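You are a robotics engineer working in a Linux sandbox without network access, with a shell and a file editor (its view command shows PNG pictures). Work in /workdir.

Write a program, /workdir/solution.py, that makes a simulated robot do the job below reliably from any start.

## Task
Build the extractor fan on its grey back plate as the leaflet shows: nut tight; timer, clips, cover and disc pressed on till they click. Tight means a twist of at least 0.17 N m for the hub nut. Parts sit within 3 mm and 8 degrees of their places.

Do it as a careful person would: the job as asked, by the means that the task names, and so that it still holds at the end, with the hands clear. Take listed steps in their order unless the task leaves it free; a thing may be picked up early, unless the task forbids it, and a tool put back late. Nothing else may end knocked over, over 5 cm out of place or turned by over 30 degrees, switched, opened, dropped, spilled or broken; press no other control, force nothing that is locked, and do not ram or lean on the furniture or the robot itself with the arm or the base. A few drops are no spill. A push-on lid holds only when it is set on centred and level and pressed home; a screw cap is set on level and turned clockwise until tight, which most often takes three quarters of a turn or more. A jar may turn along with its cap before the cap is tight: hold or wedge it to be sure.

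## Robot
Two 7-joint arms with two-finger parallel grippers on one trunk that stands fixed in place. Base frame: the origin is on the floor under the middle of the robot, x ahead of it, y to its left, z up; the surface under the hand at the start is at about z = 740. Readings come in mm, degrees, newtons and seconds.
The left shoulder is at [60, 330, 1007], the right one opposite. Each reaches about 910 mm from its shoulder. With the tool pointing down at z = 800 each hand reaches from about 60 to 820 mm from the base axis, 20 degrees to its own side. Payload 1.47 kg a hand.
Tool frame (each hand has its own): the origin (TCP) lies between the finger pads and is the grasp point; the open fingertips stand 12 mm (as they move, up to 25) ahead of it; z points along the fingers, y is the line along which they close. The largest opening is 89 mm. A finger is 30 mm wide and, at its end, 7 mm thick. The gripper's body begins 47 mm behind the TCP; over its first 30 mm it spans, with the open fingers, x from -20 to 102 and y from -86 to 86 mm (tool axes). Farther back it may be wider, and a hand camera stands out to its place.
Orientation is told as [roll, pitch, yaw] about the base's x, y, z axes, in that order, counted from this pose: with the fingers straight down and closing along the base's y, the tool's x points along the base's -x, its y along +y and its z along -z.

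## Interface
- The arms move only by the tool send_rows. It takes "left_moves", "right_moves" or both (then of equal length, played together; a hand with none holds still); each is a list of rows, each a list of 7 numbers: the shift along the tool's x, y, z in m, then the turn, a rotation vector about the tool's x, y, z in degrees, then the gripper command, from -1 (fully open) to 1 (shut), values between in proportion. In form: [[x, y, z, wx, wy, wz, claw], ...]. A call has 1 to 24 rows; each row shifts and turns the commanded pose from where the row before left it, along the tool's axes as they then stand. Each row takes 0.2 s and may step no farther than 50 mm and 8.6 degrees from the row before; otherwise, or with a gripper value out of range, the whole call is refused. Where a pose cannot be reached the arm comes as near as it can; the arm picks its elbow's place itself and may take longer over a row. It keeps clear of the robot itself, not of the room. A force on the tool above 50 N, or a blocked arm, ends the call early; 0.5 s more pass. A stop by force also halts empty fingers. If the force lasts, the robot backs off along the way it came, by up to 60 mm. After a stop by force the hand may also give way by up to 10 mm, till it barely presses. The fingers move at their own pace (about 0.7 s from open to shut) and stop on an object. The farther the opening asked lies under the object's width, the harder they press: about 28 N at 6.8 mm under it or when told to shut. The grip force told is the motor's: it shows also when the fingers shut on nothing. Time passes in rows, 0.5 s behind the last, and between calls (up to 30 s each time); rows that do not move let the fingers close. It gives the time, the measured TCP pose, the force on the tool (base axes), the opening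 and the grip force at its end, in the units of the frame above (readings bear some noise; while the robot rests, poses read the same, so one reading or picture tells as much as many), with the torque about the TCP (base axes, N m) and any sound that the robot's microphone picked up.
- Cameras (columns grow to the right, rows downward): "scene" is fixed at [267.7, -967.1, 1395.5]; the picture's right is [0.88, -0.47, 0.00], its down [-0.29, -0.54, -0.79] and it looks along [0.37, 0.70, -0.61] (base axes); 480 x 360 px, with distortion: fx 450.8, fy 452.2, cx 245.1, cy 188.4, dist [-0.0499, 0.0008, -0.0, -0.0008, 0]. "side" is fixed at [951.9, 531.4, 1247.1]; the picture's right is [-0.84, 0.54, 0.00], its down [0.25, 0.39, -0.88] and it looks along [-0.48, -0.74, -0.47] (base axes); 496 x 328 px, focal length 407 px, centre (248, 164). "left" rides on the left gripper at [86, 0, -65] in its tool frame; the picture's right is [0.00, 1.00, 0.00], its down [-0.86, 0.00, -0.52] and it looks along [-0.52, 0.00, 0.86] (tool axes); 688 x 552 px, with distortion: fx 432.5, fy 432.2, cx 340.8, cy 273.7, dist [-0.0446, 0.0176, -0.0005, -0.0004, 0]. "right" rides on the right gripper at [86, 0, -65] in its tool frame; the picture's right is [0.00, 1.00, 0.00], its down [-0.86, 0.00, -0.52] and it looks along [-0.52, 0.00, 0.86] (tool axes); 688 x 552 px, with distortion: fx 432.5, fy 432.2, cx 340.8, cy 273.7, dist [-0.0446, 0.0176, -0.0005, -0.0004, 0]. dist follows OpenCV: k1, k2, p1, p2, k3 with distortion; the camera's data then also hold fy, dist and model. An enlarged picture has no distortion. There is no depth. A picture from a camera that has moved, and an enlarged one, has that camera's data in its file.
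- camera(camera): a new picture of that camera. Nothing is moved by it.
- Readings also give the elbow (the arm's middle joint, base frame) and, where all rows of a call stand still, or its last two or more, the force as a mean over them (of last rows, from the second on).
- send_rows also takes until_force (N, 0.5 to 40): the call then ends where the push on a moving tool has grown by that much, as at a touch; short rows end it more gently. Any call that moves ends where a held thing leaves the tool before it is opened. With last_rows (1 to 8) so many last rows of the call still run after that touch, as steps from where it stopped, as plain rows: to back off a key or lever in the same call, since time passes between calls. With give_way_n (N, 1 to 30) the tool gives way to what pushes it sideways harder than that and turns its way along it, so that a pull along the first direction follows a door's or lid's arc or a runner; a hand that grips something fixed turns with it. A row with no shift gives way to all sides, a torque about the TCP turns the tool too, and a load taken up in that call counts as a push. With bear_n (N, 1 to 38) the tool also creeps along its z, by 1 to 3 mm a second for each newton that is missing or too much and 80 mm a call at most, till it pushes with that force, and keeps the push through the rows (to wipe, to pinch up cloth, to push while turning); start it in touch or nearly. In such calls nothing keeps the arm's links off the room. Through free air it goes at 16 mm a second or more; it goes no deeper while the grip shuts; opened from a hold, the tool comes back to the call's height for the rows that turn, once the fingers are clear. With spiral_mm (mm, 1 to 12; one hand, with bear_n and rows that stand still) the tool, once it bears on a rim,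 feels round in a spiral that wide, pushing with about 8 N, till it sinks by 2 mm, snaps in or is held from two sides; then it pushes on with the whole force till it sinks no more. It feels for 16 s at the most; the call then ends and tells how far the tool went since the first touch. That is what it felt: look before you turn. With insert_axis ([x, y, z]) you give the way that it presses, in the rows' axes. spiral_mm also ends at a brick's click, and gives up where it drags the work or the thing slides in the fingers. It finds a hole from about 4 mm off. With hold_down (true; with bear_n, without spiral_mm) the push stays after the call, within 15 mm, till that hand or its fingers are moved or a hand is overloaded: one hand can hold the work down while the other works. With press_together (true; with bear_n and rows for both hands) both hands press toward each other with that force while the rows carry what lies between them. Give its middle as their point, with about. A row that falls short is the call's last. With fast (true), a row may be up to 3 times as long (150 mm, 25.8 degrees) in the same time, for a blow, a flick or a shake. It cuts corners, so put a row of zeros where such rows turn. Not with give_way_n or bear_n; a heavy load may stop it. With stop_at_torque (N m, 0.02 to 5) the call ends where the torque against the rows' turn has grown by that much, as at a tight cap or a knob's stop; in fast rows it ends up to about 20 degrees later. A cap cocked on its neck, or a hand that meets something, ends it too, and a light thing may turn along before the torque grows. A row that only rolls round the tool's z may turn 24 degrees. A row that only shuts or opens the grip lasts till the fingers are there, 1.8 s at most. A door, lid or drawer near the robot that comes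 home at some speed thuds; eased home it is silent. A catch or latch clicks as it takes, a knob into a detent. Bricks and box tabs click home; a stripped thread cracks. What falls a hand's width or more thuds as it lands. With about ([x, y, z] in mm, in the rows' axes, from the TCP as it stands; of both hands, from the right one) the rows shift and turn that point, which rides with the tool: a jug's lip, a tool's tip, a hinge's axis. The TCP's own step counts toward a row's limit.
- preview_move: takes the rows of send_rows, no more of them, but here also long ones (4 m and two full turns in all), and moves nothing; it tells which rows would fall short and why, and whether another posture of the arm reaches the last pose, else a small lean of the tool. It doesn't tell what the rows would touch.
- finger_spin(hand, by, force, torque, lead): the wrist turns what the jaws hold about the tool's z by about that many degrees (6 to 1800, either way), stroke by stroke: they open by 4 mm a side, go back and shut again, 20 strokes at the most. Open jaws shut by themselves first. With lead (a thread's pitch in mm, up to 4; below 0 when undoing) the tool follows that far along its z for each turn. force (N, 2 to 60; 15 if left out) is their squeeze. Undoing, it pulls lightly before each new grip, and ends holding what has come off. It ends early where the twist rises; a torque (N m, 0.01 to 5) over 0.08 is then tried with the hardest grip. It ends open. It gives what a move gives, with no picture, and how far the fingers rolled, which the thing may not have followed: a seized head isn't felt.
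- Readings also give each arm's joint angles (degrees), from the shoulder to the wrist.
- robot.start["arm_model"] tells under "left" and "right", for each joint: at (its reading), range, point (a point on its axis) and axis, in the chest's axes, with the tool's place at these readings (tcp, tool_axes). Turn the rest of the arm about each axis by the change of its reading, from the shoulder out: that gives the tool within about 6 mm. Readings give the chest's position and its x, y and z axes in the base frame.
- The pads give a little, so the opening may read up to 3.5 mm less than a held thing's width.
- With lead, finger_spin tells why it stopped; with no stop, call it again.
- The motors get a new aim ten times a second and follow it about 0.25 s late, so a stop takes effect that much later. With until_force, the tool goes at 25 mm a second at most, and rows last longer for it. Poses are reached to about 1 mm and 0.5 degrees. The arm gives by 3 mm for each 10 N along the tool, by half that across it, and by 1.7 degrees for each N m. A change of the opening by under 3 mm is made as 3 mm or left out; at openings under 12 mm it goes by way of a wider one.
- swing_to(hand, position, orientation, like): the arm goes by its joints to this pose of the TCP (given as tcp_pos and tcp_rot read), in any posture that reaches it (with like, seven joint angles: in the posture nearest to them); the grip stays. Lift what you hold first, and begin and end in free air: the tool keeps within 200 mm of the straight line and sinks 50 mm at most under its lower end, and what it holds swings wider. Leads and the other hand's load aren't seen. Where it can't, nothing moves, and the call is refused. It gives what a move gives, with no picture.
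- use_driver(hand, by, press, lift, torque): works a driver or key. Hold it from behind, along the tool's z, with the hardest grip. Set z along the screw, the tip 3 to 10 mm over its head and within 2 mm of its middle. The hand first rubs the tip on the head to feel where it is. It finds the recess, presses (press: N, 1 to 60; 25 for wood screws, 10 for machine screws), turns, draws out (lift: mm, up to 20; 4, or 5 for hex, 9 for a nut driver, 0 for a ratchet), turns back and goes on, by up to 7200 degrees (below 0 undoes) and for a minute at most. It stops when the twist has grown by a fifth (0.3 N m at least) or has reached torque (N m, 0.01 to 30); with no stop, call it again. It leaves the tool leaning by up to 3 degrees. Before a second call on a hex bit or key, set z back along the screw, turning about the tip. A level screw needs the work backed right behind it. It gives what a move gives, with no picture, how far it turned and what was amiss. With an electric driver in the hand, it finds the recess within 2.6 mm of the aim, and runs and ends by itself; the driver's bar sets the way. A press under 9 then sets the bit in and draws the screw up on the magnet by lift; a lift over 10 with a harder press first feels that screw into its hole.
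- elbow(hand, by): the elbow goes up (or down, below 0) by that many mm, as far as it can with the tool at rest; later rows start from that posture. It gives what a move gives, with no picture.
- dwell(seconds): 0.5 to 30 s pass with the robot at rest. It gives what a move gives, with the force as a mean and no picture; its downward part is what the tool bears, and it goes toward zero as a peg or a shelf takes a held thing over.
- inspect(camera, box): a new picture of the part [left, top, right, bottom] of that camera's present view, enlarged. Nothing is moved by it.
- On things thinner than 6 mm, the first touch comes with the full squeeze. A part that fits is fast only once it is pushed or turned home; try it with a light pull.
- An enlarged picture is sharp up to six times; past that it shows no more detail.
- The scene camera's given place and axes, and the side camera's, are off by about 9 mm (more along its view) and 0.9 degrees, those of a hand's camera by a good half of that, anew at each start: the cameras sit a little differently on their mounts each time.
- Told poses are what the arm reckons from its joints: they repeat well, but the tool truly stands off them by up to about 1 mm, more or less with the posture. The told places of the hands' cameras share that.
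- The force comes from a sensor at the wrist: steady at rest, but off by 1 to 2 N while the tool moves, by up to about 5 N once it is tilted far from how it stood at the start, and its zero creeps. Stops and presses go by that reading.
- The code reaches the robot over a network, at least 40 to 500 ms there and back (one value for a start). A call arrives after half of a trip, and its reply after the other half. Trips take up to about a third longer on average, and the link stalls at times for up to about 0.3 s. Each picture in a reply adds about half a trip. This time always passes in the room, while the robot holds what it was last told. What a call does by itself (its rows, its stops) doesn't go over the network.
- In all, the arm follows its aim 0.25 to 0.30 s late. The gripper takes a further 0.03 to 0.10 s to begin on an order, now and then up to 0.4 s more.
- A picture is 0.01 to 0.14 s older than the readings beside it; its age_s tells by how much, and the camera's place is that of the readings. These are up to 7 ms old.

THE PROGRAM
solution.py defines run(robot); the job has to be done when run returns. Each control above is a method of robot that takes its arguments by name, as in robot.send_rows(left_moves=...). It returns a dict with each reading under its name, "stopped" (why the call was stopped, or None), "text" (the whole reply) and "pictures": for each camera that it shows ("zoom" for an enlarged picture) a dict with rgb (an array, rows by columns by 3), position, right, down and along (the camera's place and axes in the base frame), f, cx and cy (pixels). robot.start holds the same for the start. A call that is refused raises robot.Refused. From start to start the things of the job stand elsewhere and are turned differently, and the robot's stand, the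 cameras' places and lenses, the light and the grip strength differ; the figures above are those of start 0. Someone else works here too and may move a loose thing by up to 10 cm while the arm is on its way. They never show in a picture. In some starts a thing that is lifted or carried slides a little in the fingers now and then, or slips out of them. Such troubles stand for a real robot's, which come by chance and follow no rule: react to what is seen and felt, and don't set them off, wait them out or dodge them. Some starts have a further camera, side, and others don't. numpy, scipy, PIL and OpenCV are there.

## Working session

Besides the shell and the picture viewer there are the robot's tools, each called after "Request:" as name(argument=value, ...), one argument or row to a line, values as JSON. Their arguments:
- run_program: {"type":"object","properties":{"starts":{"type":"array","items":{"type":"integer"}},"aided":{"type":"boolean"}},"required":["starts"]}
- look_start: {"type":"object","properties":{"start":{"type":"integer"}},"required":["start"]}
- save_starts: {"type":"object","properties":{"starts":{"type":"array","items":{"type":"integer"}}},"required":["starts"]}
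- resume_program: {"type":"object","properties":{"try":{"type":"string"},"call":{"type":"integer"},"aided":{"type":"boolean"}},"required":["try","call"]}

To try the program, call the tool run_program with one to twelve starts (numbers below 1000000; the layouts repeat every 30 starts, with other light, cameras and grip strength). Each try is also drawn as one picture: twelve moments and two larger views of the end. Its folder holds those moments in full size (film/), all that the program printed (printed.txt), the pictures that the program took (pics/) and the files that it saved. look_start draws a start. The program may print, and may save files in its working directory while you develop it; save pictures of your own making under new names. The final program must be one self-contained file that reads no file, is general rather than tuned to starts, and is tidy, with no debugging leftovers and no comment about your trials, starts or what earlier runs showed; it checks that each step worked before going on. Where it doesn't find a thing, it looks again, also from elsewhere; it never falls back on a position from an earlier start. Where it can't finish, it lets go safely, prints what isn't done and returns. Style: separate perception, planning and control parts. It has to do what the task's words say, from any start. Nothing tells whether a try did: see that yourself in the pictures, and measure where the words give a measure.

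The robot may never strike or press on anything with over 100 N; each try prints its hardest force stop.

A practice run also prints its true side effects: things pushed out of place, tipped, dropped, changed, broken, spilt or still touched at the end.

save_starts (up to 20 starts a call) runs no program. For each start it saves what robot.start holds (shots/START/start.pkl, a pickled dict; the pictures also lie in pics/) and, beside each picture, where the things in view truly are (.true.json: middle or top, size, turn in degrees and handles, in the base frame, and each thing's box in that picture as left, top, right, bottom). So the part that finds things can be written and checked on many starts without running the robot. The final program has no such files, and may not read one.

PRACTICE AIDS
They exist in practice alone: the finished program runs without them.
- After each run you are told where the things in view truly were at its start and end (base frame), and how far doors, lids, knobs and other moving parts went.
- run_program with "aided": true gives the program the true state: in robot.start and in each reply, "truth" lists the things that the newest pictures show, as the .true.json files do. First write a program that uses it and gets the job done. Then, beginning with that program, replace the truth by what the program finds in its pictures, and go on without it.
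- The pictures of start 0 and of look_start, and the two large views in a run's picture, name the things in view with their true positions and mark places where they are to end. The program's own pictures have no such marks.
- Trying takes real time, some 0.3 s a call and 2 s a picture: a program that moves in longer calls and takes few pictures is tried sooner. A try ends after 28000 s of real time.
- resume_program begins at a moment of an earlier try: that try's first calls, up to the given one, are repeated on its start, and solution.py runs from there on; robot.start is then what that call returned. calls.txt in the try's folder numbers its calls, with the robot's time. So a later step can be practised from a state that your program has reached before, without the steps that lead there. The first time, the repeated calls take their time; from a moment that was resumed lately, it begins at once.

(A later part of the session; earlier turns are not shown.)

```bash
cd /workdir; cat src/5_control.py
```

```text
# ======================================================================================
# Control
# ======================================================================================

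GIVE_UPWARD, GIVE_OUTWARD = 0.45, 0.15   # how far the arm gives for each newton of a downward push
GIVE_SIDEWAYS = 0.15                     # and for each newton from the side
MOST_PUSH = 47


class Trouble(Exception):
    """A step didn't go as planned."""


class Stuck(Exception):
    """The job can't go on."""


@contextmanager
def trying(thing, side, tool):
    """Notes the hand and its pose with a thing if there is trouble, so that another way is tried next."""
    try:
        yield
    except Trouble:
        thing.failures.append((side, tool))
        raise


class Arm:
    """One arm: its moves, its grip and its camera."""

    def __init__(self, robot, side):
        self.robot, self.side, self.mount, self.calibrated = robot, side, NOMINAL_MOUNT, False
        self.opening = OPEN_GAP   # that is asked of the fingers
        self.load = None       # the thing in the fingers
        self.grip = None       # its pose in the tool frame
        self.width = 0.0       # and its width between the pads
        self.aim = np.eye(4)   # the commanded pose, as far as it can be told
        self.origin = None     # where it was taken from
        self.clicked = False   # whether something has clicked home, and has not popped out again
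        self.read(robot.start)

    @property
    def holding(self):
        return self.squeeze > 1.2 and abs(self.gap - self.width + 1.5) < 3.5

    @property
    def roll(self):
        return roll_of(self.side, self.aim)

    @property
    def wound(self):
        """Whether the first and third joints have crept against each other, or the wrist has flipped over."""
        return abs(self.joints[2]) > 60 or self.joints[5] < 0 or abs(self.joints[4]) > 130

    def read(self, reply, straining=False):
        """Takes in a reply. Unless the arm strains against something, its aim is about where it stands."""
        self.tool = tool_pose(reply[f'{self.side}_tcp_pos'], reply[f'{self.side}_tcp_rot'])
        self.gap, self.squeeze = reply[f'{self.side}_finger_gap'], reply[f'{self.side}_grip_force']
        self.joints = reply[f'{self.side}_joint angles']
        self.force, self.twist = np.array(reply[f'{self.side}_force']), reply[f'{self.side}_wrist_torque'][2]
        for sound in re.findall(r'snap|click|pop', reply['text'].partition('heard:')[2]):
            self.clicked = sound != 'pop'
        if reply['stopped'] or not straining:
            lag = inv(self.aim) @ self.tool
            share = 0.3 if norm(lag[:3, 3]) < 1.5 and norm(turn_of(lag)) < 1 and not reply['stopped'] else 1.0
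            self.aim = self.aim @ pose(share * lag[:3, 3], share * turn_of(lag))
        if self.load:
            self.load.place = self.tool @ self.grip
        self.reply = reply  # DEV
        trace(self, reply)  # DEV
        return reply['stopped']

    def call(self, control, **arguments):
        try:
            return getattr(self.robot, control)(**arguments)
        except self.robot.Refused as refusal:
            raise Trouble(f'the robot refused a move: {refusal}') from refusal

    def follow(self, poses, straining=False, **options):
        """Goes through the poses, a row for each. Gives the reason if it is stopped on the way."""
        for first in range(0, len(poses), 24):
            some = poses[first:first + 24]
            steps = [inv(a) @ b for a, b in zip([poses[first - 1] if first else self.aim] + some, some)]
            claw = np.clip((44.6 - self.opening) / 44.3, -1, 1)
            rows = np.round([[*step[:3, 3] / 1000, *turn_of(step), claw] for step in steps], 7).tolist()
            self.aim = some[-1]
            stopped = self.read(self.call('send_rows', **{f'{self.side}_moves': rows}, **options), straining)
            if self.load and not self.holding:
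                self.check_grip()
            if stopped:
                return stopped
        return None

    def check_grip(self):
        """Lets the fingers settle. What has slipped is gone, or hangs from them by a thinner part."""
        self.read(self.robot.dwell(seconds=1))
        if not self.holding:
            thing, thing.lost = self.load, True
            if self.gap > 4 and self.squeeze > 1.2:
                self.grip, self.width = pose((0, 0, 25)) @ self.grip, self.gap + 1.5
            else:
                self.load, thing.place = None, upright(*thing.place[:3, 3], yaw_of(thing.place))
            raise Trouble(f'the {thing.kind.name} has slipped from the fingers')

    def go(self, target, step=20, **options):
        return self.follow(straight(self.aim, target, step), **options)

    def stay(self, rows, **options):
        return self.follow([self.aim] * rows, **options)

    def settle(self, target, tolerance, points=((0, 0, 20),)):
        """Goes to a pose nearby, till points that ride with the tool are where they should be."""
        for _ in range(4):
            self.follow(straight(self.aim, target, 15) + [target])
            if norm((carry(self.tool, points) - carry(target, points))[:, :2], axis=1).max() < tolerance:
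                return

    def lean(self, force, drift=(0, 0), rows=1):
        """Pushes straight down by this much more. Under a push the arm gives way upward and outward."""
        level = np.add(drift, GIVE_OUTWARD * force * heading(azimuth(self.side, self.tool[:3, 3])))
        return self.follow([pose((*-level, -GIVE_UPWARD * force)) @ self.aim] * rows, straining=True)

    def press(self, most, travel):
        """Pushes down harder and harder till it clicks, or up to a force, or over a way."""
        start, idle = self.tool[:3, 3], self.force
        for _ in range(14):
            moved, force = self.tool[:3, 3] - start, self.force - idle
            if self.clicked or norm(force) > most - 1.5 or -moved[2] > travel:
                return
            if self.lean(min(8, most - norm(force)), 0.7 * (moved - GIVE_SIDEWAYS * force)[:2], 3):
                return

    def turn(self, by, pace=24, **options):
        """Rolls the tool about its own axis, clockwise as seen from behind, by so much a row."""
        count = int(abs(by) / pace) + 1
        return self.follow([self.aim @ pose(turn=(0, 0, by * (k + 1) / count)) for k in range(count)], **options)

    def twist_home(self, enough):
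        """Twists what the fingers hold, pressing so that the work stays put. Gives the greatest twist."""
        self.lean(8)
        twists = []
        while len(twists) < 5 and max(twists, default=0) < enough:
            self.turn(5, straining=True)
            twists.append(self.twist)
        return max(twists)

    def set_gap(self, gap):
        self.opening = gap

    def move_fingers(self, gap):
        self.set_gap(gap)
        self.stay(2)

    def swing(self, position, pitch=0):
        """Goes by the joints to a position, with the elbow up and the camera on the far side."""
        bearing = float(azimuth(self.side, np.array(position))) * (1 if self.side == 'right' else -1)
        self.read(self.call('swing_to', hand=self.side, position=list(position), orientation=[0, pitch, 180],
                            like=[bearing, -10, 0, 125, 0, 55 - pitch, bearing]))

    def look(self):
        self.read(self.robot.dwell(seconds=0.5))
        picture = self.robot.camera(camera=self.side)['pictures'][self.side]
        return View(picture, self.tool, self.gap, self.mount)

    def enlarge(self, box):
        picture = self.robot.inspect(camera=self.side, box=[int(edge) for edge in box])['pictures']['zoom']
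        return View(picture, self.tool, self.gap, self.mount)

    def close_up(self, view, points):
        """An enlarged picture of the part of a view that holds these points."""
        pixels = np.clip(view.project(points)[0], 0, view.size)
        half = np.minimum(max(np.ptp(pixels, axis=0) / 2 / view.size) + 0.04, 0.5) * np.array(view.size)
        middle = np.clip((pixels.min(axis=0) + pixels.max(axis=0)) / 2, half, view.size - half)
        enlarged = self.enlarge([*(middle - half), *(middle + half)])
        enlarged.wood = view.wood
        return enlarged

    def calibrate(self):
        """Finds how the camera sits on the hand. The fingers have to be open, before a light ground."""
        self.mount = NOMINAL_MOUNT
        whole = self.look()
        mount, support = find_mount(whole, [self.enlarge((0, 330, 276, 552)), self.enlarge((412, 330, 688, 552))])
        self.mount, self.calibrated = mount, support > 0.85
        log('calibrate', self.side, support, six(inv(NOMINAL_MOUNT) @ mount))  # DEV
```

```bash
cd /workdir; cat src/6_job.py
```

```text
# ======================================================================================
# The job
# ======================================================================================

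SURVEY_SPOTS = {'left': ((580, 0), (290, 0), (290, 300), (580, 300)),
                'right': ((580, -230), (290, -230), (290, -540), (580, -540))}
SURVEY_HEIGHT = 1085
TOUR_SHIFTS = ((0, 0, 0), (-50, 70, -20), (-20, -70, -20))
CAMERA_LEAN = 31         # with the hand pitched by this much its camera looks straight down
STROKE = 120             # the wrist turns the nut this far to either side of the middle of its range
ATTEMPTS = 8


class Job:
    def __init__(self, robot):
        self.arms = {side: Arm(robot, side) for side in SHOULDERS}
        self.things = []       # all that stands on the table or is in a hand
        self.work = None       # the plate, with what has been fitted on it
        self.done = []
        self.table = self.builder = None

    def others(self, *things):
        return [other for other in self.things if other not in things]

    # ---- moving about ----

    def travel(self, arm, target):
        for other in self.arms.values():
            if other is not arm or arm.wound and not arm.load:
                self.rest(other)
        self.go_over(arm, target)

    def go_over(self, arm, target):
        points = hand_points(round(max(arm.gap, arm.opening)))
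        if arm.load:
            points = np.vstack([points, carry(arm.grip, arm.load.kind.shape.hull)])
        stopped = arm.follow(plan_route(arm.side, arm.tool, target, points, self.others(arm.load)))
        if stopped or norm(arm.tool[:3, 3] - target[:3, 3]) > 12:
            raise Trouble(f'the {arm.side} hand did not get there: {stopped}')

    def rest(self, arm):
        target = tool_pose(REST_SPOTS[arm.side], (0, 0, 180))
        if norm(arm.tool[:3, 3] - target[:3, 3]) > 30:
            self.go_over(arm, target)
        if arm.wound:
            self.unwind(arm)

    def unwind(self, arm):
        """Swings a resting arm into its usual posture. A wrist that has flipped over is stretched out for that."""
        spot = REST_SPOTS[arm.side]
        try:
            arm.swing(spot)
        except Trouble:
            self.go_over(arm, tool_pose(np.add(spot, (150, 0, 20)), (0, 60, 180)))
            arm.swing(np.add(spot, (150, 0, 20)).tolist(), 60)
            self.go_over(arm, tool_pose(spot, (0, 0, 180)))

    # ---- looking ----

    def look_from(self, arm, position, bearing):
        """A view straight down, with the hand as near to a position as it gets."""
        arm.set_gap(OPEN_GAP)
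        with suppress(Trouble):
            self.travel(arm, tool_pose(position, (0, CAMERA_LEAN, bearing + 180)))
        if not arm.calibrated:
            arm.calibrate()
        return arm.look()

    def tour(self, shift):
        """Views of the whole table, from both hands."""
        views = []
        for side, arm in self.arms.items():
            views += [self.look_from(arm, np.add((*spot, SURVEY_HEIGHT), shift), 0) for spot in SURVEY_SPOTS[side]]
        return views

    def survey(self):
        """Finds all things, going round again from other spots as long as one is missing."""
        for side in ('right', 'left'):
            self.arms[side].swing(REST_SPOTS[side])
        wanted = {kind: kind.count for kind in KINDS}
        for shift in TOUR_SHIFTS:
            views = self.tour(shift)
            self.table = self.table or Table(views)
            for thing in find_things(views, wanted, Table.REGION, self.things):
                log('found', thing.kind.name, six(thing.place), thing.score)  # DEV
                self.things.append(thing)
                wanted[thing.kind] -= 1
            keep('survey', views, self.things, [])  # DEV
            wanted = {kind: count for kind, count in wanted.items() if count}
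            if not wanted:
                break
        if PLATE in wanted:
            raise Stuck('the back plate is nowhere to be seen')
        self.work = next(thing for thing in self.things if thing.kind is PLATE)
        self.builder = self.arms[min(SHOULDERS, key=lambda side: norm(self.work.place[:3, 3] - SHOULDERS[side]))]

    def looker(self, spot):
        """The arm to look at a spot with: the builder, unless the spot lies well over on the other's side."""
        nearest = min(SHOULDERS, key=lambda side: norm(spot - SHOULDERS[side][:2]) - 60 * (side == self.builder.side))
        return self.arms[nearest]

    def look_down(self, arm, spot, height, points=None):
        """A view from straight above a spot. If points are given, it is enlarged to them."""
        offset = np.array(spot) - SHOULDERS[arm.side][:2]
        bearing = azimuth(arm.side, np.array(spot))
        position = SHOULDERS[arm.side][:2] + np.clip(norm(offset) - 40, 260, 560) * heading(bearing)
        view = self.look_from(arm, (max(position[0], 280), position[1], height), bearing)
        return view if points is None else arm.close_up(view, points)

    def look_closer(self, guess, others):
        """How a part lies, from enlarged views of its ends and from above; None if it isn't there after all."""
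        kind, middle = guess.kind, guess.middle
        along = heading(np.degrees(np.arctan2(*guess.place[1::-1, 2])) if 30 < lean_of(guess.place) < 150 else 90)
        around = middle + grid(*[(1, 1)] * 3) * (max(kind.bulk, kind.radius) + 8)
        arm, height = self.looker(middle[:2]), max(980, middle[2] + 1.8 * kind.bulk)
        views = [self.look_down(arm, middle[:2] + offset * along, height, around) for offset in (-130, 0, 130)]
        found = find_stray(views, kind, middle[:2] + np.array([[-1.2], [1.2]]) * kind.bulk, others, [guess])
        log('closer', kind.name, [(six(t.place), lean_of(t.place).round(), round(t.score, 2)) for t in found])  # DEV
        keep('closer', views, found[:1] or [guess], others)  # DEV
        return found[0] if found and found[0].score > 0.5 else None

    def search(self, kind, spot, others):
        """Looks for a thing that has gone from a spot: from above it, from all round, then all over the table."""
        arm, mistakes = self.looker(spot), []
        views = [self.look_down(arm, spot, 1010)]
        for offset in ((0, -150), (0, 150), (-150, 0), (150, 0), None):
            views += [self.look_down(arm, spot + offset, 1010)] if offset else self.tour(TOUR_SHIFTS[0])
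            region = spot + np.array([[-1], [1]]) * (60 * len(views) + 40) if offset else Table.REGION
            guesses = find_things(views, {kind: 1}, region, others)
            if kind.name == PLATE.name and guesses:
                return guesses[0]
            if kind in HOLDS:
                guesses += find_stray(views, kind, region, others)
            log('guesses', kind.name, spot, [(six(t.place), round(t.score, 2)) for t in guesses])  # DEV
            keep('search', views[-2:] if len(views) == 2 else views[-1:], guesses[:1] or [Thing(kind, upright(*spot, 0))], others)  # DEV
            for guess in sorted(guesses, key=lambda guess: -guess.score):
                if guess.score > 0.7 - 0.1 * len(views) and all(norm(guess.middle - mistake.middle) > kind.bulk / 2
                                                                for mistake in mistakes):
                    thing = self.look_closer(guess, others)
                    if thing:
                        return thing
                    mistakes.append(guess)
        raise Stuck(f'the {kind.name} is nowhere to be seen')

    def relocate(self, thing, views):
        """Updates the place of a thing that stands on the table from new views. Gives how far it has moved."""
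        others = self.others(thing)
        seen = refit(thing, views, others, 7)
        log('refit', thing.kind.name, six(inv(thing.place) @ seen.place), seen.score)  # DEV
        keep('refit', views, [seen], others)  # DEV
        if seen.score < (0.4 if thing.kind.size > 60 else 0.55):
            found = find_things(views[:1], {thing.kind: 1}, thing.place[:2, 3] + [[-130], [130]], others)
            if not found or thing is not self.work and apart(found[0].place, thing.place) < 10:
                thing.lost = True
                raise Trouble(f'the {thing.kind.name} does not stand where it stood')
            seen = refit(found[0], views[:1], others, 1)
            log('moved', thing.kind.name, six(seen.place), seen.score)  # DEV
        moved = apart(thing.place, seen.place) + abs(yaw_of(inv(thing.place) @ seen.place))
        thing.place = seen.place
        return moved

    # ---- taking and leaving ----

    def pick(self, thing, grasp):
        arm = self.approach(thing, thing.place, grasp)
        view = arm.look()
        views = [view, arm.close_up(view, carry(thing.place, thing.kind.shape.points))]
        if self.relocate(thing, views) > 8:
            raise Trouble(f'the {thing.kind.name} has been moved')
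        self.seize(thing, thing.place, grasp)

    def approach(self, thing, place, grasp):
        arm = self.arms[grasp.side]
        arm.set_gap(grasp.width + grasp.spare)
        with trying(thing, arm.side, place @ grasp.grip):
            self.travel(arm, raised(place @ grasp.grip, LOOK_HEIGHT))
        return arm

    def seize(self, thing, place, grasp):
        arm, target = self.arms[grasp.side], place @ grasp.grip
        arm.settle(raised(target, thing.kind.face.top - HOLDS[thing.kind].tips + 18), 1.0)
        arm.go(target, 5, until_force=8)
        log('at grasp', six(inv(target) @ arm.tool))  # DEV
        if norm(arm.tool[:3, 3] - target[:3, 3]) > 4:
            arm.go(raised(target, LOOK_HEIGHT))
            thing.failures.append((arm.side, target))
            raise Trouble(f'the fingers met something on the way to the {thing.kind.name}')
        arm.width = grasp.width
        arm.move_fingers(grasp.width - HOLDS[thing.kind].nip if HOLDS[thing.kind].nip else 0)
        if not arm.holding:
            arm.move_fingers(grasp.width + grasp.spare)
            arm.go(raised(target, LOOK_HEIGHT))
            raise Trouble(f'the fingers missed the {thing.kind.name}')
        arm.load, arm.grip, arm.origin = thing, inv(arm.tool) @ place, place
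        arm.grip[1, 3] -= carry(arm.grip, thing.kind.middle)[1]
        arm.go(raised(arm.tool, 25), 10)

    def release(self, arm):
        arm.load = None
        arm.move_fingers(arm.width + RELEASE_GAP)
        arm.go(raised(arm.tool, LOOK_HEIGHT), 15)

    def put_down(self, arm, place):
        thing = arm.load
        self.travel(arm, raised(place, 20) @ inv(arm.grip))
        arm.go(raised(place, -30) @ inv(arm.grip), 4, until_force=4)
        self.release(arm)
        thing.place = upright(*thing.place[:2, 3], TABLE_Z, yaw_of(thing.place))

    def take(self, step):
        """Picks up a part for a step, by way of a handier spot if need be. Gives the grasp."""
        if not any(thing.kind is step.kind for thing in self.things):
            self.things.append(Thing(step.kind, self.work.place, lost=True))
            self.recover()
        thing = min((thing for thing in self.things if thing.kind is step.kind),
                    key=lambda thing: apart(thing.place, self.work.place))
        for _ in range(3):
            grasp = plan_grasp(self.builder.side, thing, self.work.place @ step.seat, self.things)
            if grasp:
                if step.kind is COVER:
                    self.measure_plate(step, grasp)
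                log('grasp', thing.kind.name, grasp.cost, six(inv(grasp.grip)), grasp.turn)  # DEV
                self.pick(thing, grasp)
                return grasp
            fetch, spot = plan_fetch(thing, self.builder.side, self.things, self.table)
            if not fetch:
                break
            log('fetch', fetch.side, six(thing.place @ fetch.grip), 180 - lean_of(fetch.grip), six(spot))  # DEV
            self.pick(thing, fetch)
            self.put_down(self.arms[fetch.side], spot @ upright(0, 0, 0, fetch.turn))
        thing.failures.clear()
        raise Trouble(f'no hand can take the {thing.kind.name}')

    # ---- fitting ----

    def guided(self, step, views):
        """The plate's pose as the step's own base shows it."""
        self.relocate(self.work, views)
        place, support = fit_edges(base_of(step), self.work.place, views, (0.8, 0.8, 0.3, 0, 0, 0.4), (0.9, 0.6, 0.4),
                                   self.others(self.work))
        log('guide', six(inv(self.work.place) @ place), support)  # DEV
        return place if support > 0.35 else self.work.place

    def measure_plate(self, step, grasp):
        """The cover will hide the plate, so the plate is looked at beforehand, from about the same posture."""
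        tool = self.work.place @ step.seat @ upright(0, 0, 0, grasp.turn) @ grasp.grip
        self.builder.set_gap(OPEN_GAP)
        self.travel(self.builder, tool @ pose((30, 0, -55)))
        view = self.builder.look()
        self.work.place = self.guided(step, [view])

    def line_up(self, arm, step, turn):
        """Brings the held part over its seat and looks at both. Gives the seat."""
        thing, offset = arm.load, step.seat @ upright(0, 0, 0, turn)
        self.travel(arm, raised(self.work.place @ offset, step.entry + 17) @ inv(arm.grip))
        view = arm.look()
        soles = carry(thing.place, thing.kind.shape.soles)
        views = [view, arm.close_up(view, np.vstack([soles, soles + (0, 0, thing.kind.face.top), soles - (0, 0, 25)]))]
        held = refit_held(thing, views)
        log('held', thing.kind.name, six(inv(arm.tool) @ held.place @ inv(arm.grip)), held.score)  # DEV
        keep('held', views, [held], [])  # DEV
        if held.score < 0.42:
            raise Trouble(f'the {thing.kind.name} sits askew in the fingers')
        arm.grip, thing.place = inv(arm.tool) @ held.place, held.place
        return (self.work.place if step.kind is COVER else self.guided(step, views)) @ offset

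    def lower(self, arm, step, seat):
        """Lowers the held part onto its pin or into its rim, till it bears on something."""
        thing, arm.clicked = arm.load, False
        guided = thing.kind.shape.soles if thing.kind.period else [(0, 0, 0)]
        arm.settle(raised(seat, step.entry + 3) @ inv(arm.grip), 0.55, carry(arm.grip, guided))
        log('over seat', six(inv(seat) @ thing.place))  # DEV
        for force in (5, 8, 13):
            arm.go(raised(seat, step.rest - 4) @ inv(arm.grip), 3, until_force=force)
            log('down', six(inv(seat) @ thing.place))  # DEV
            height = thing.place[2, 3] - seat[2, 3]
            if height < min(step.caught, step.rest + 2):
                break
        if height > step.caught:
            raise Trouble(f'the {thing.kind.name} does not go into its place')

    def push_home(self, step, most):
        """Pushes on a part with the fingertips. Gives how high they found it to stand over its seat."""
        arm, target = self.builder, plan_push(self.builder.side, step, self.work.place)
        arm.set_gap(HOLDS[step.kind].straddle)
        arm.follow(plan_route(arm.side, arm.tool, raised(target, step.entry + 6), hand_points(20), []))
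        arm.settle(raised(target, step.entry + 4), 1.0)
        if arm.go(raised(target, -5), 3, until_force=4):
            arm.press(most, step.entry + 3)
        height = arm.tool[2, 3] - target[2, 3]
        log('pushed', height, arm.clicked)  # DEV
        arm.go(raised(target, LOOK_HEIGHT), 15)
        return height

    def seated(self, step):
        """Whether a picture shows the part on its seat."""
        view = self.builder.look()
        self.relocate(self.work, [view])
        seat, around = self.work.place @ step.seat, [Thing(assembly(steps_before(step)), self.work.place)]
        seen = refit(Thing(step.kind, seat), [view], around, 1)
        log('seated', six(inv(seat) @ seen.place), seen.score)  # DEV
        keep('seated', [view], [seen], [])  # DEV
        if seen.score < 0.45:
            seen = self.look_closer(Thing(step.kind, seat), around + self.others(self.work))
        return seen is not None and norm(seen.place[:3, 3] - seat[:3, 3]) < 2.5 and lean_of(seen.place) < 6

    def screw_down(self, arm, step):
        """Runs the nut down its thread, stroke by stroke, and tightens it. Gives whether it is tight."""
        level, turned, full = arm.aim[2, 3], 0.0, step.rest / PITCH * 360
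        arm.load, twists = None, []
        for stroke in range(18):
            before = arm.roll
            if twists and twists[-1] > TIGHT / 2:
                seated = True
            else:
                arm.go(raised(arm.aim, -1.5), straining=True)
                seated = arm.turn(STROKE - before, 24 if turned < full - 500 else 8, stop_at_torque=0.08)
                turned += arm.roll - before
            log('stroke', stroke, turned)  # DEV
            if seated and arm.roll < STROKE - 30:
                twists.append(arm.twist_home(1.7 * TIGHT))
                log('twists', twists)  # DEV
                if len(twists) > 1 and (max(twists) > 1.3 * TIGHT or len(twists) > 3 and max(twists) > TIGHT):
                    return True
            arm.move_fingers(arm.width + RELEASE_GAP)
            arm.turn((0 if twists and twists[-1] > TIGHT / 2 else -STROKE) - arm.roll)
            arm.go(raised(arm.aim, level + 0.5 - min(turned, full) / 360 * PITCH - arm.aim[2, 3]))
            arm.move_fingers(0)
        return False

    def fit(self, step, grasp):
        arm, thing = self.builder, self.builder.load
        with trying(thing, arm.side, self.work.place @ step.seat @ upright(0, 0, 0, grasp.turn) @ grasp.grip):
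            seat = self.line_up(arm, step, grasp.turn)
            save_state(self, 'over' + step.kind.name)  # DEV
            self.lower(arm, step, seat)
        tight = step.fixing != 'screw' or self.screw_down(arm, step)
        self.release(arm)
        for _ in range(3):
            if step.fixing != 'click' or arm.clicked or self.push_home(step, MOST_PUSH) < -3:
                break
        if not tight:
            raise Stuck(f'the {thing.kind.name} does not get tight')
        if step.fixing == 'click' and not arm.clicked:
            thing.lost = True
            raise Trouble(f'the {thing.kind.name} does not click')
        self.things.remove(thing)
        self.note(self.done + [step])
        if not self.seated(step):
            self.note(steps_before(step))
            self.things.append(thing)
            thing.lost = True
            raise Trouble(f'the {thing.kind.name} is not on its seat')

    def note(self, done):
        self.done, self.work.kind = done, assembly(done)

    # ---- the whole ----

    def put_back(self, arm):
        if arm.load:
            self.put_down(arm, arm.origin)

    def recover(self):
        """Gets the hands empty and the things' places known again."""
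        for arm in self.arms.values():
            self.put_back(arm)
        for thing, _ in itertools.product(self.things, range(4)):
            if thing.lost:
                self.retrieve(thing)
        if any(thing.lost for thing in self.things):
            raise Trouble('a part does not come to stand')

    def retrieve(self, thing):
        """Finds a lost thing. Unless it stands on the table, it is stood there, to be looked at again."""
        others = self.others(thing)
        stray = self.search(thing.kind, thing.place[:2, 3], others)
        middle = stray.middle
        if lean_of(stray.place) < 7 and abs(stray.place[2, 3] - TABLE_Z) < 3:
            thing.place, thing.lost = upright(*middle[:2], TABLE_Z, yaw_of(stray.place)), False
            return
        thing.place = upright(*middle, yaw_of(stray.place))
        grasp, landing = plan_rescue(replace(stray, failures=thing.failures), self.builder.side, others, self.table)
        if not grasp:
            raise Trouble(f'no hand can get at the {thing.kind.name}')
        log('rescue', grasp.side, grasp.cost, grasp.width, grasp.spare, six(stray.place @ grasp.grip), 'to', six(landing), lean_of(landing), 180 - lean_of(landing @ grasp.grip))  # DEV
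        arm = self.approach(thing, stray.place, grasp)
        self.seize(thing, stray.place, grasp)
        self.put_down(arm, landing @ grasp.grip @ arm.grip)

    def build(self):
        if not load_state(self):  # DEV
            self.survey()
        if 'experiment' in globals(): return experiment(self)  # DEV
        attempts = 0
        while len(self.done) < len(STEPS):
            step = STEPS[len(self.done)]
            try:
                self.recover()
                log('=====', step.kind.name)  # DEV
                save_state(self, len(self.done))  # DEV
                self.fit(step, self.take(step))
                attempts = 0
            except Trouble as trouble:
                log('TROUBLE', trouble)  # DEV
                attempts += 1
                if attempts == ATTEMPTS:
                    raise Stuck(trouble) from trouble

    def withdraw(self):
        """Puts back what is still held and takes the hands away."""
        for action, arm in itertools.product((self.put_back, self.rest), self.arms.values()):
            try:
                action(arm)
            except Trouble as trouble:
                print(f'While leaving off: {trouble}.')


def run(robot):
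    robot = Counted(robot)  # DEV
    job = Job(robot)
    try:
        job.build()
    except (Trouble, Stuck) as reason:
        print(f'Stopped: {reason}.')
        print('Not done:', ', '.join(step.kind.name for step in STEPS[len(job.done):]))
    job.withdraw()
```

```bash
cd /workdir; cat src/4_plan.py
```

```text
# ======================================================================================
# Planning
# ======================================================================================

SHOULDERS = {'left': np.array([60.0, 330, 1007]), 'right': np.array([60.0, -330, 1007])}
REST_SPOTS = {'left': (300, 400, 1060), 'right': (300, -440, 1060)}
UPPER_ARM, FOREARM = 298, 351
WRIST_REACH = 636        # from the shoulder, with a little to spare
MOST_ROLL = 150          # of the last joint, from the middle of its range
YAW_STEP = 15
LOOK_HEIGHT = 55         # of the hand over a grasp, to look at the thing
SPARE_GAP = 12           # the fingers open this much wider than a thing to take it
RELEASE_GAP = 8          # and this much wider to let it go
PITCHES = np.arange(-24, 58, 3)   # at which a hand can work on the table; above 0 its camera rises


@dataclass(eq=False)
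class Hold:
    """How the fingers go about a kind of part."""
    widths: tuple           # at which it can be gripped: along its y, then along its x
    tips: float             # the fingertips' height over its foot in the grip
    top: float              # the height at which the fingertips push on it from above
    straddle: float = 0.0   # and their gap for that, to leave out what stands up in its middle
    nip: float = 0.0        # a rubber part is squeezed by no more than this, to stay round


HOLDS = {CAPACITOR: Hold((22,), 19, 40), TIMER: Hold((44, 32), 11.5, 23.5, 14), SHUTTER: Hold((46,), 11, 20, 36),
         MOUNT: Hold((16,), 2.5, 11, 9, 3), MOTOR: Hold((48,), 9, 28, 16), CLIP: Hold((15,), 2.5, 14),
         IMPELLER: Hold((30,), 17.5, 27, 14), NUT: Hold((24.4,), 4, 12, 12), COVER: Hold((44,), 89, 102),
         DISC: Hold((56,), 3.5, 18)}


@dataclass(eq=False)
class Step:
    """One part's place on the plate, the base that takes it, and how it is fixed."""
    kind: Kind
    base: Kind
    seat: np.ndarray
    entry: float           # at this height over its seat it meets its pin or rim
    caught: float          # below this height it is surely on that pin or within that rim
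    rest: float = 0.0      # and down to this height it slides freely
    fixing: str = 'set'


STEPS = ([Step(CAPACITOR, PLATE, upright(*CUP, 4), 14, 9),
          Step(TIMER, PLATE, upright(*FRAME, 4.5), 7.5, 6, 4.7, 'click'),
          Step(SHUTTER, PLATE, upright(*SEAT, 4), 7, 4)]
         + [Step(MOUNT, PLATE, upright(*pin, 4), 26, 18) for pin in PINS]
         + [Step(MOTOR, PLATE, upright(0, 0, 15), 15, 9)]
         + [Step(CLIP, PLATE, upright(*pin, 19), 11, 6, 1.8, 'click') for pin in PINS]
         + [Step(IMPELLER, MOTOR, upright(0, 0, 43), 38, 28),
            Step(NUT, MOTOR, upright(0, 0, 70), 11, 9, 7, 'screw'),
            Step(COVER, PLATE, upright(0, 0, 4), 9, 5, 1.6, 'click'),
            Step(DISC, COVER, upright(0, 0, 92), 14, 8, 1.2, 'click')])
PITCH = 1.25             # of the nut's thread
TIGHT = 0.17             # N m


def steps_before(step):
    return STEPS[:STEPS.index(step)]


def assembly(steps):
    """The kind that the plate makes with the parts of these steps on it."""
    shape = Shape().add(PLATE.shape, np.eye(4))
    for step in steps:
        shape.add(step.kind.shape, step.seat)
    covered = any(step.kind is COVER for step in steps)
    return replace(PLATE, shape=shape, face=face(COVER.face.half, COVER.face.top + 4) if covered else PLATE.face)


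def base_of(step):
    """The edges of a step's base, among the solids of all that is fitted before it."""
    shape = Shape().add(PLATE.shape, np.eye(4), step.base is PLATE)
    for earlier in steps_before(step):
        shape.add(earlier.kind.shape, earlier.seat, earlier.kind is step.base)
    return shape


@dataclass
class Grasp:
    """A hand on a thing, and how the thing is to be turned on its seat."""
    side: str
    grip: np.ndarray       # the tool in the thing's frame
    width: float
    turn: float = 0.0
    cost: float = 0.0
    spare: float = SPARE_GAP


def azimuth(side, position):
    return np.degrees(np.arctan2(*(position[:2] - SHOULDERS[side][:2])[::-1]))


def roll_of(side, tool):
    """About where the last joint stands; 0 with the camera on the far side of the hand."""
    return wrap(azimuth(side, tool[:3, 3]) - yaw_of(tool))


def wrist_posture(side, tool):
    """How far the wrist is from the shoulder, and where its three joints stand while the elbow is up."""
    flange = tool[:3, 3] - 247 * tool[:3, 2] - SHOULDERS[side]
    outward = flange - (flange @ tool[:3, 2]) * tool[:3, 2]
    wrist = flange - 76 * outward / norm(outward)
    stretch = norm(wrist)
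    bend = np.arccos(min((FOREARM ** 2 + stretch ** 2 - UPPER_ARM ** 2) / (2 * FOREARM * stretch), 1))
    dip = np.degrees(bend - np.arcsin(wrist[2] / stretch)) + 12.75
    hand = inv(upright(0, 0, 0, azimuth(side, SHOULDERS[side] + wrist)) @ pose(turn=(0, 90 + dip, 0))) @ tool
    return stretch, *np.degrees(np.arctan2([hand[1, 2], norm(hand[:2, 2]), hand[2, 1]], hand[(0, 2, 2), (2, 2, 0)]))


def reaches(side, tool):
    """Whether a hand gets to this pose and over it, short of its joints' ends and without its wrist flipping over."""
    for height in (0, LOOK_HEIGHT + 20):
        stretch, swivel, bend, roll = wrist_posture(side, raised(tool, height))
        if not (110 < stretch < WRIST_REACH and abs(swivel) < 120 and bend > 12 and abs(roll) < 160):
            return False
    other_hand = REST_SPOTS['left' if side == 'right' else 'right']
    return abs(roll_of(side, tool)) <= MOST_ROLL and tool[0, 3] > 150 and norm(tool[:2, 3] - other_hand[:2]) > 190


def repeating(thing, side, tool):
    """How much a hand in this pose would repeat what has failed with a thing; 1 for each very same try."""
    changes = [inv(earlier) @ tool for hand, earlier in thing.failures if hand == side]
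    return sum(np.exp(-(norm(change[:3, 3]) / 15) ** 2 - (norm(turn_of(change)) / 40) ** 2) for change in changes)


def crowding(tool, gap, things):
    """How closely a hand here is beset by the things; infinite if it would touch one."""
    points = carry(tool, hand_points(round(gap)))
    near = [thing for thing in things if apart(thing.place, tool) < 170 + 1.5 * thing.kind.size]
    room = np.array([99.0] + [c for t in near for c in t.kind.shape.clearances(carry(inv(t.place), points))])
    return np.inf if room.min() < 0.5 else (4 * np.maximum(1 - room / 9, 0) ** 3 + np.exp(-room / 25) / 20).sum()


def grip_pose(kind, width, yaw, offset=0.0, tilt=0.0):
    """The tool in a thing's frame, with its x axis at this yaw and the thing this far along the pads."""
    lowest = HOLDS[kind].tips + 13 * np.sin(np.radians(tilt))
    return (upright(0, 0, 0, yaw) @ pose((-offset, 0, lowest)) @ pose(turn=(0, -tilt, 0))
            @ pose(turn=(180, 0, 0)) @ pose((0, 0, -tip_ahead(width))))


def grip_options(kind):
    """The yaws at which a kind can be gripped, with its width there."""
    widths = HOLDS[kind].widths
    if len(widths) == 1:
        return [(yaw, widths[0]) for yaw in range(0, 360, YAW_STEP)]
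    return [(yaw, widths[yaw // 90 % 2]) for yaw in range(0, 360, 90)]


def plan_grasp(side, thing, seat, things, tilt=0):
    """The best way for a hand to take a thing and to set it on a seat; None if there is none."""
    kind, others = thing.kind, [other for other in things if other is not thing]

    def cost_at(place, grip, gap):
        tool = place @ grip
        again = repeating(thing, side, tool)
        if not reaches(side, tool) or place is thing.place and again > 0.3:
            return np.inf
        return crowding(tool, gap, others) + (roll_of(side, tool) / 150) ** 2 / 2 + again

    best = None
    for offset in (-9 * np.sin(np.radians(tilt)) * 2,) if tilt else (0, -5, 5):
        options = [(yaw, width, grip_pose(kind, width, yaw, offset, tilt)) for yaw, width in grip_options(kind)]
        taking = [cost_at(thing.place, grip, width + SPARE_GAP) for _, width, grip in options]
        setting = [cost_at(seat, grip, width + RELEASE_GAP) for _, width, grip in options]
        for (i, (yaw, width, grip)), (j, (seat_yaw, _, _)) in itertools.product(enumerate(options), repeat=2):
            cost = taking[i] + setting[j] + (0 if tilt else abs(offset) / 10)
            if (seat_yaw - yaw) % (kind.period or YAW_STEP) == 0 and cost < (best.cost if best else np.inf):
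                best = Grasp(side, grip, width, seat_yaw - yaw, cost)
    return best


def handy_spots(side, thing, things, table):
    """Free spots for a thing that this hand reaches well, the nearest first."""
    spots = table.free_spots(thing.kind, [other for other in things if other is not thing])
    spots = [spot for spot in spots if 300 < norm(spot - SHOULDERS[side][:2]) < 600]
    return sorted(spots, key=lambda spot: norm(spot - thing.place[:2, 3]))


def plan_push(side, step, plate):
    """The pose in which the fingertips rest on a part that is on its seat, with the plate at this pose."""
    hold, around = HOLDS[step.kind], [Thing(assembly(steps_before(step)), plate)]
    tools = [plate @ step.seat @ upright(0, 0, hold.top + tip_ahead(hold.straddle), yaw) @ pose(turn=(180, 0, 0))
             for yaw, _ in grip_options(step.kind)]
    return min(tools, key=lambda tool: (not reaches(side, tool),
                                        crowding(tool, hold.straddle, around) + abs(roll_of(side, tool)) / 150))


def plan_fetch(thing, builder, things, table):
    """A grasp, by either hand, and a free spot on the table from where the builder can take the thing."""
    spots = handy_spots(builder, thing, things, table)
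    for tilt, side in itertools.product((0, 12, 22, 32, 42), sorted(SHOULDERS, key=lambda s: s != builder)):
        for spot in [s for s in spots if 300 < norm(s - SHOULDERS[side][:2]) < 660][:3]:
            swing = azimuth(side, spot) - azimuth(side, thing.place[:2, 3])
            place = upright(*spot, TABLE_Z, yaw_of(thing.place) + swing)
            grasp = plan_grasp(side, thing, place, things, tilt)
            if grasp:
                return grasp, place
    return None, None


def closing_lines(stray):
    """Tool poses from above in which the fingers would close on a part in any pose, with its width there.

    Each has its origin where the pads are to meet the part.
    """
    kind, hold, place = stray.kind, HOLDS[stray.kind], stray.place
    uphill = np.degrees(np.arctan2(place[2, 1], place[2, 0])) if len(hold.widths) == 1 else 0
    usual, compact = (hold.tips + hold.top) / 2, kind.radius < 30
    lines = [((*heading(uphill + yaw + 90), 0), height, width) for yaw, width in grip_options(kind)
             for height in ((usual, hold.top - usual) if compact else (usual,))]
    lines += [((0, 0, side), hold.top / 2, hold.top) for side in (-1, 1) if compact]
    for line, height, width in lines:
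        y = place[:3, :3] @ line
        if abs(y[2]) < 0.4:
            x = np.cross(y, (0, 0, -1)) / norm(y[:2])
            frame = place @ pose((0, 0, height))
            frame[:3, :3] = np.c_[x, y, np.cross(x, y)]
            yield frame, width


def plan_landing(kind, grip, width):
    """How to set down a part so that it comes to stand: a cost, the hand's pitch and its height over the table.

    What leans by less than its tipping angle falls onto its foot. What is upside down is first laid on its side.
    """
    ups = np.c_[np.sin(np.radians(PITCHES)), 0 * PITCHES, -np.cos(np.radians(PITCHES))]
    held = inv(grip)
    sole = (carry(held, kind.shape.hull) @ ups.T).min(axis=0)
    drop = np.maximum(sole - (hand_points(round(width)) @ ups.T).min(axis=0) + 1, 0)
    lean, tipping = np.arccos(np.clip(ups @ held[:3, 2], -1, 1)), np.arctan2(min(kind.body.half), kind.middle[2])
    overturned = np.maximum(lean - np.pi / 2, 0) / (np.pi / 2 - tipping)
    costs = 3 * np.minimum(lean / tipping, 1.5) ** 2 + 3 * overturned ** 2 + drop / 5 + abs(PITCHES) / 200
    best = costs.argmin()
    return costs[best], PITCHES[best], drop[best] - sole[best]


def rescue_cost(stray, tool, width, spare, others):
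    """How closely the hand is beset in taking a stray part here; infinite if it would touch anything."""
    gaps = round(width), round(width + spare)
    if min(carry(tool, hand_points(gap))[:, 2].min() for gap in gaps) < TABLE_Z + 1.5:
        return np.inf
    cost = crowding(tool, gaps[1], others)
    if cost == np.inf or crowding(tool, gaps[0], others) == np.inf:
        return np.inf
    coming = np.vstack([carry(inv(stray.place) @ raised(tool, z), hand_points(gaps[1])) for z in (0, 12, 25, 45)])
    return cost if all(solid.distance(coming).min() > 1 for solid in stray.kind.shape.solids) else np.inf


def rescue_grasps(stray, others, sides):
    """The best few ways to take a part that lies or leans anywhere, each with its landing."""
    options, grasps = [], []
    for (frame, width), pitch in itertools.product(closing_lines(stray), (-24, -12, 0, 12, 24, 36)):
        pitched = frame @ pose(turn=(0, pitch, 0))
        for offset, depth in itertools.product((-12, -6, 0, 6, 12), (10, 6.5, 4)):
            tool = pitched @ pose((-offset, 0, depth - tip_ahead(width)))
            cost, *landing = plan_landing(stray.kind, inv(stray.place) @ tool, width)
            cost += 3 * abs(frame[2, 1]) + (10 - depth) / 8 + abs(offset) / 20 + abs(pitch) / 60
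            options += [(cost + (SPARE_GAP - spare) / 8, tool, width, spare, landing) for spare in (SPARE_GAP, 6)]
    for cost, tool, width, spare, landing in sorted(options, key=lambda option: option[0]):
        able = [side for side in sides if reaches(side, tool)]
        cost += rescue_cost(stray, tool, width, spare, others) if able else np.inf
        if cost < np.inf:
            grasps += [(Grasp(side, inv(stray.place) @ tool, width, 0, cost + 3 * repeating(stray, side, tool), spare),
                        landing) for side in able]
        if len(grasps) > 60:
            break
    return sorted(grasps, key=lambda grasp: grasp[0].cost)


def plan_rescue(stray, builder, others, table):
    """A grasp on a stray part, by either hand, and the pose over a free spot in which to let it go."""
    spots = handy_spots(builder, stray, others, table)
    for grasp, (pitch, height) in rescue_grasps(stray, others, sorted(SHOULDERS, key=lambda side: side != builder)):
        way = np.copysign(1, roll_of(grasp.side, stray.place @ grasp.grip))
        near = [spot for spot in spots if 300 < norm(spot - SHOULDERS[grasp.side][:2]) < 660][:40]
        for spot, roll in itertools.product(near, (90, 110) if pitch > 9 else (0, 45, 90)):
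            tool = tool_pose((*spot, TABLE_Z + height), (0, pitch, azimuth(grasp.side, spot) + 180 - way * roll))
            tool[:2, 3] -= (tool @ inv(grasp.grip))[:2, 3] - spot
            if reaches(grasp.side, tool) and crowding(tool, grasp.width + RELEASE_GAP, others) < 1.5:
                return grasp, tool @ inv(grasp.grip)
    return None, None


def straight(start, end, step, turn_step=6.0):
    """Poses along the straight way from one pose to another."""
    turn = turn_of(inv(start) @ end)
    count = int(max(norm(end[:3, 3] - start[:3, 3]) / step, norm(turn) / turn_step)) + 1
    return [pose((end[:3, 3] - start[:3, 3]) * k / count) @ start @ pose(turn=turn * k / count)
            for k in range(1, count + 1)]


def plan_route(side, start, end, points, things):
    """Poses that take a hand (points: its outside and its load) over the things, no higher than need be."""
    rolls = roll_of(side, start), roll_of(side, end)
    tilts = [upright(0, 0, 0, -yaw_of(tool))[:3, :3] @ tool[:3, :3] for tool in (start, end)]
    bend = Rotation.from_matrix(tilts[0].T @ tilts[1]).as_rotvec(degrees=True)

    def between(share):
        position = start[:3, 3] + share * (end[:3, 3] - start[:3, 3])
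        tool = upright(*position, azimuth(side, position) - rolls[0] - share * (rolls[1] - rolls[0]))
        tool[:3, :3] = tool[:3, :3] @ tilts[0]
        return tool @ pose(turn=share * bend)

    swing = abs(rolls[1] - rolls[0]) + abs(azimuth(side, end[:3, 3]) - azimuth(side, start[:3, 3])) + norm(bend)
    shares = np.linspace(0, 1, int(max(norm(end[:3, 3] - start[:3, 3]) / 32, swing / 7)) + 2)
    tools = [between(share) for share in shares]
    level = -np.inf
    for tool in tools + [between(share) for share in (shares[1:] + shares[:-1]) / 2]:
        outside = carry(tool, points)
        rise = max([TABLE_Z + 20 - outside[:, 2].min()]
                   + [t.kind.shape.rise_needed(carry(inv(t.place), outside), 16) for t in things
                      if apart(t.place, tool) < 190 + 1.5 * t.kind.size])
        if rise > 0:
            level = max(level, tool[2, 3] + rise)
    lifts = [max(0.0, level - tool[2, 3]) for tool in (start, end)]
    corners = [start] + [raised(tool, np.interp(share, (0, 1), lifts)) for tool, share in zip(tools, shares)] + [end]
    route = straight(corners[0], corners[1], 30) + corners[1:2] * int(lifts[0] > 1)
    for first, second in zip(corners[1:-2], corners[2:-1]):
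        route += straight(first, second, 45, 8.4)
    return route + corners[-2:-1] * int(lifts[1] > 1) + straight(corners[-2], end, 25)
```

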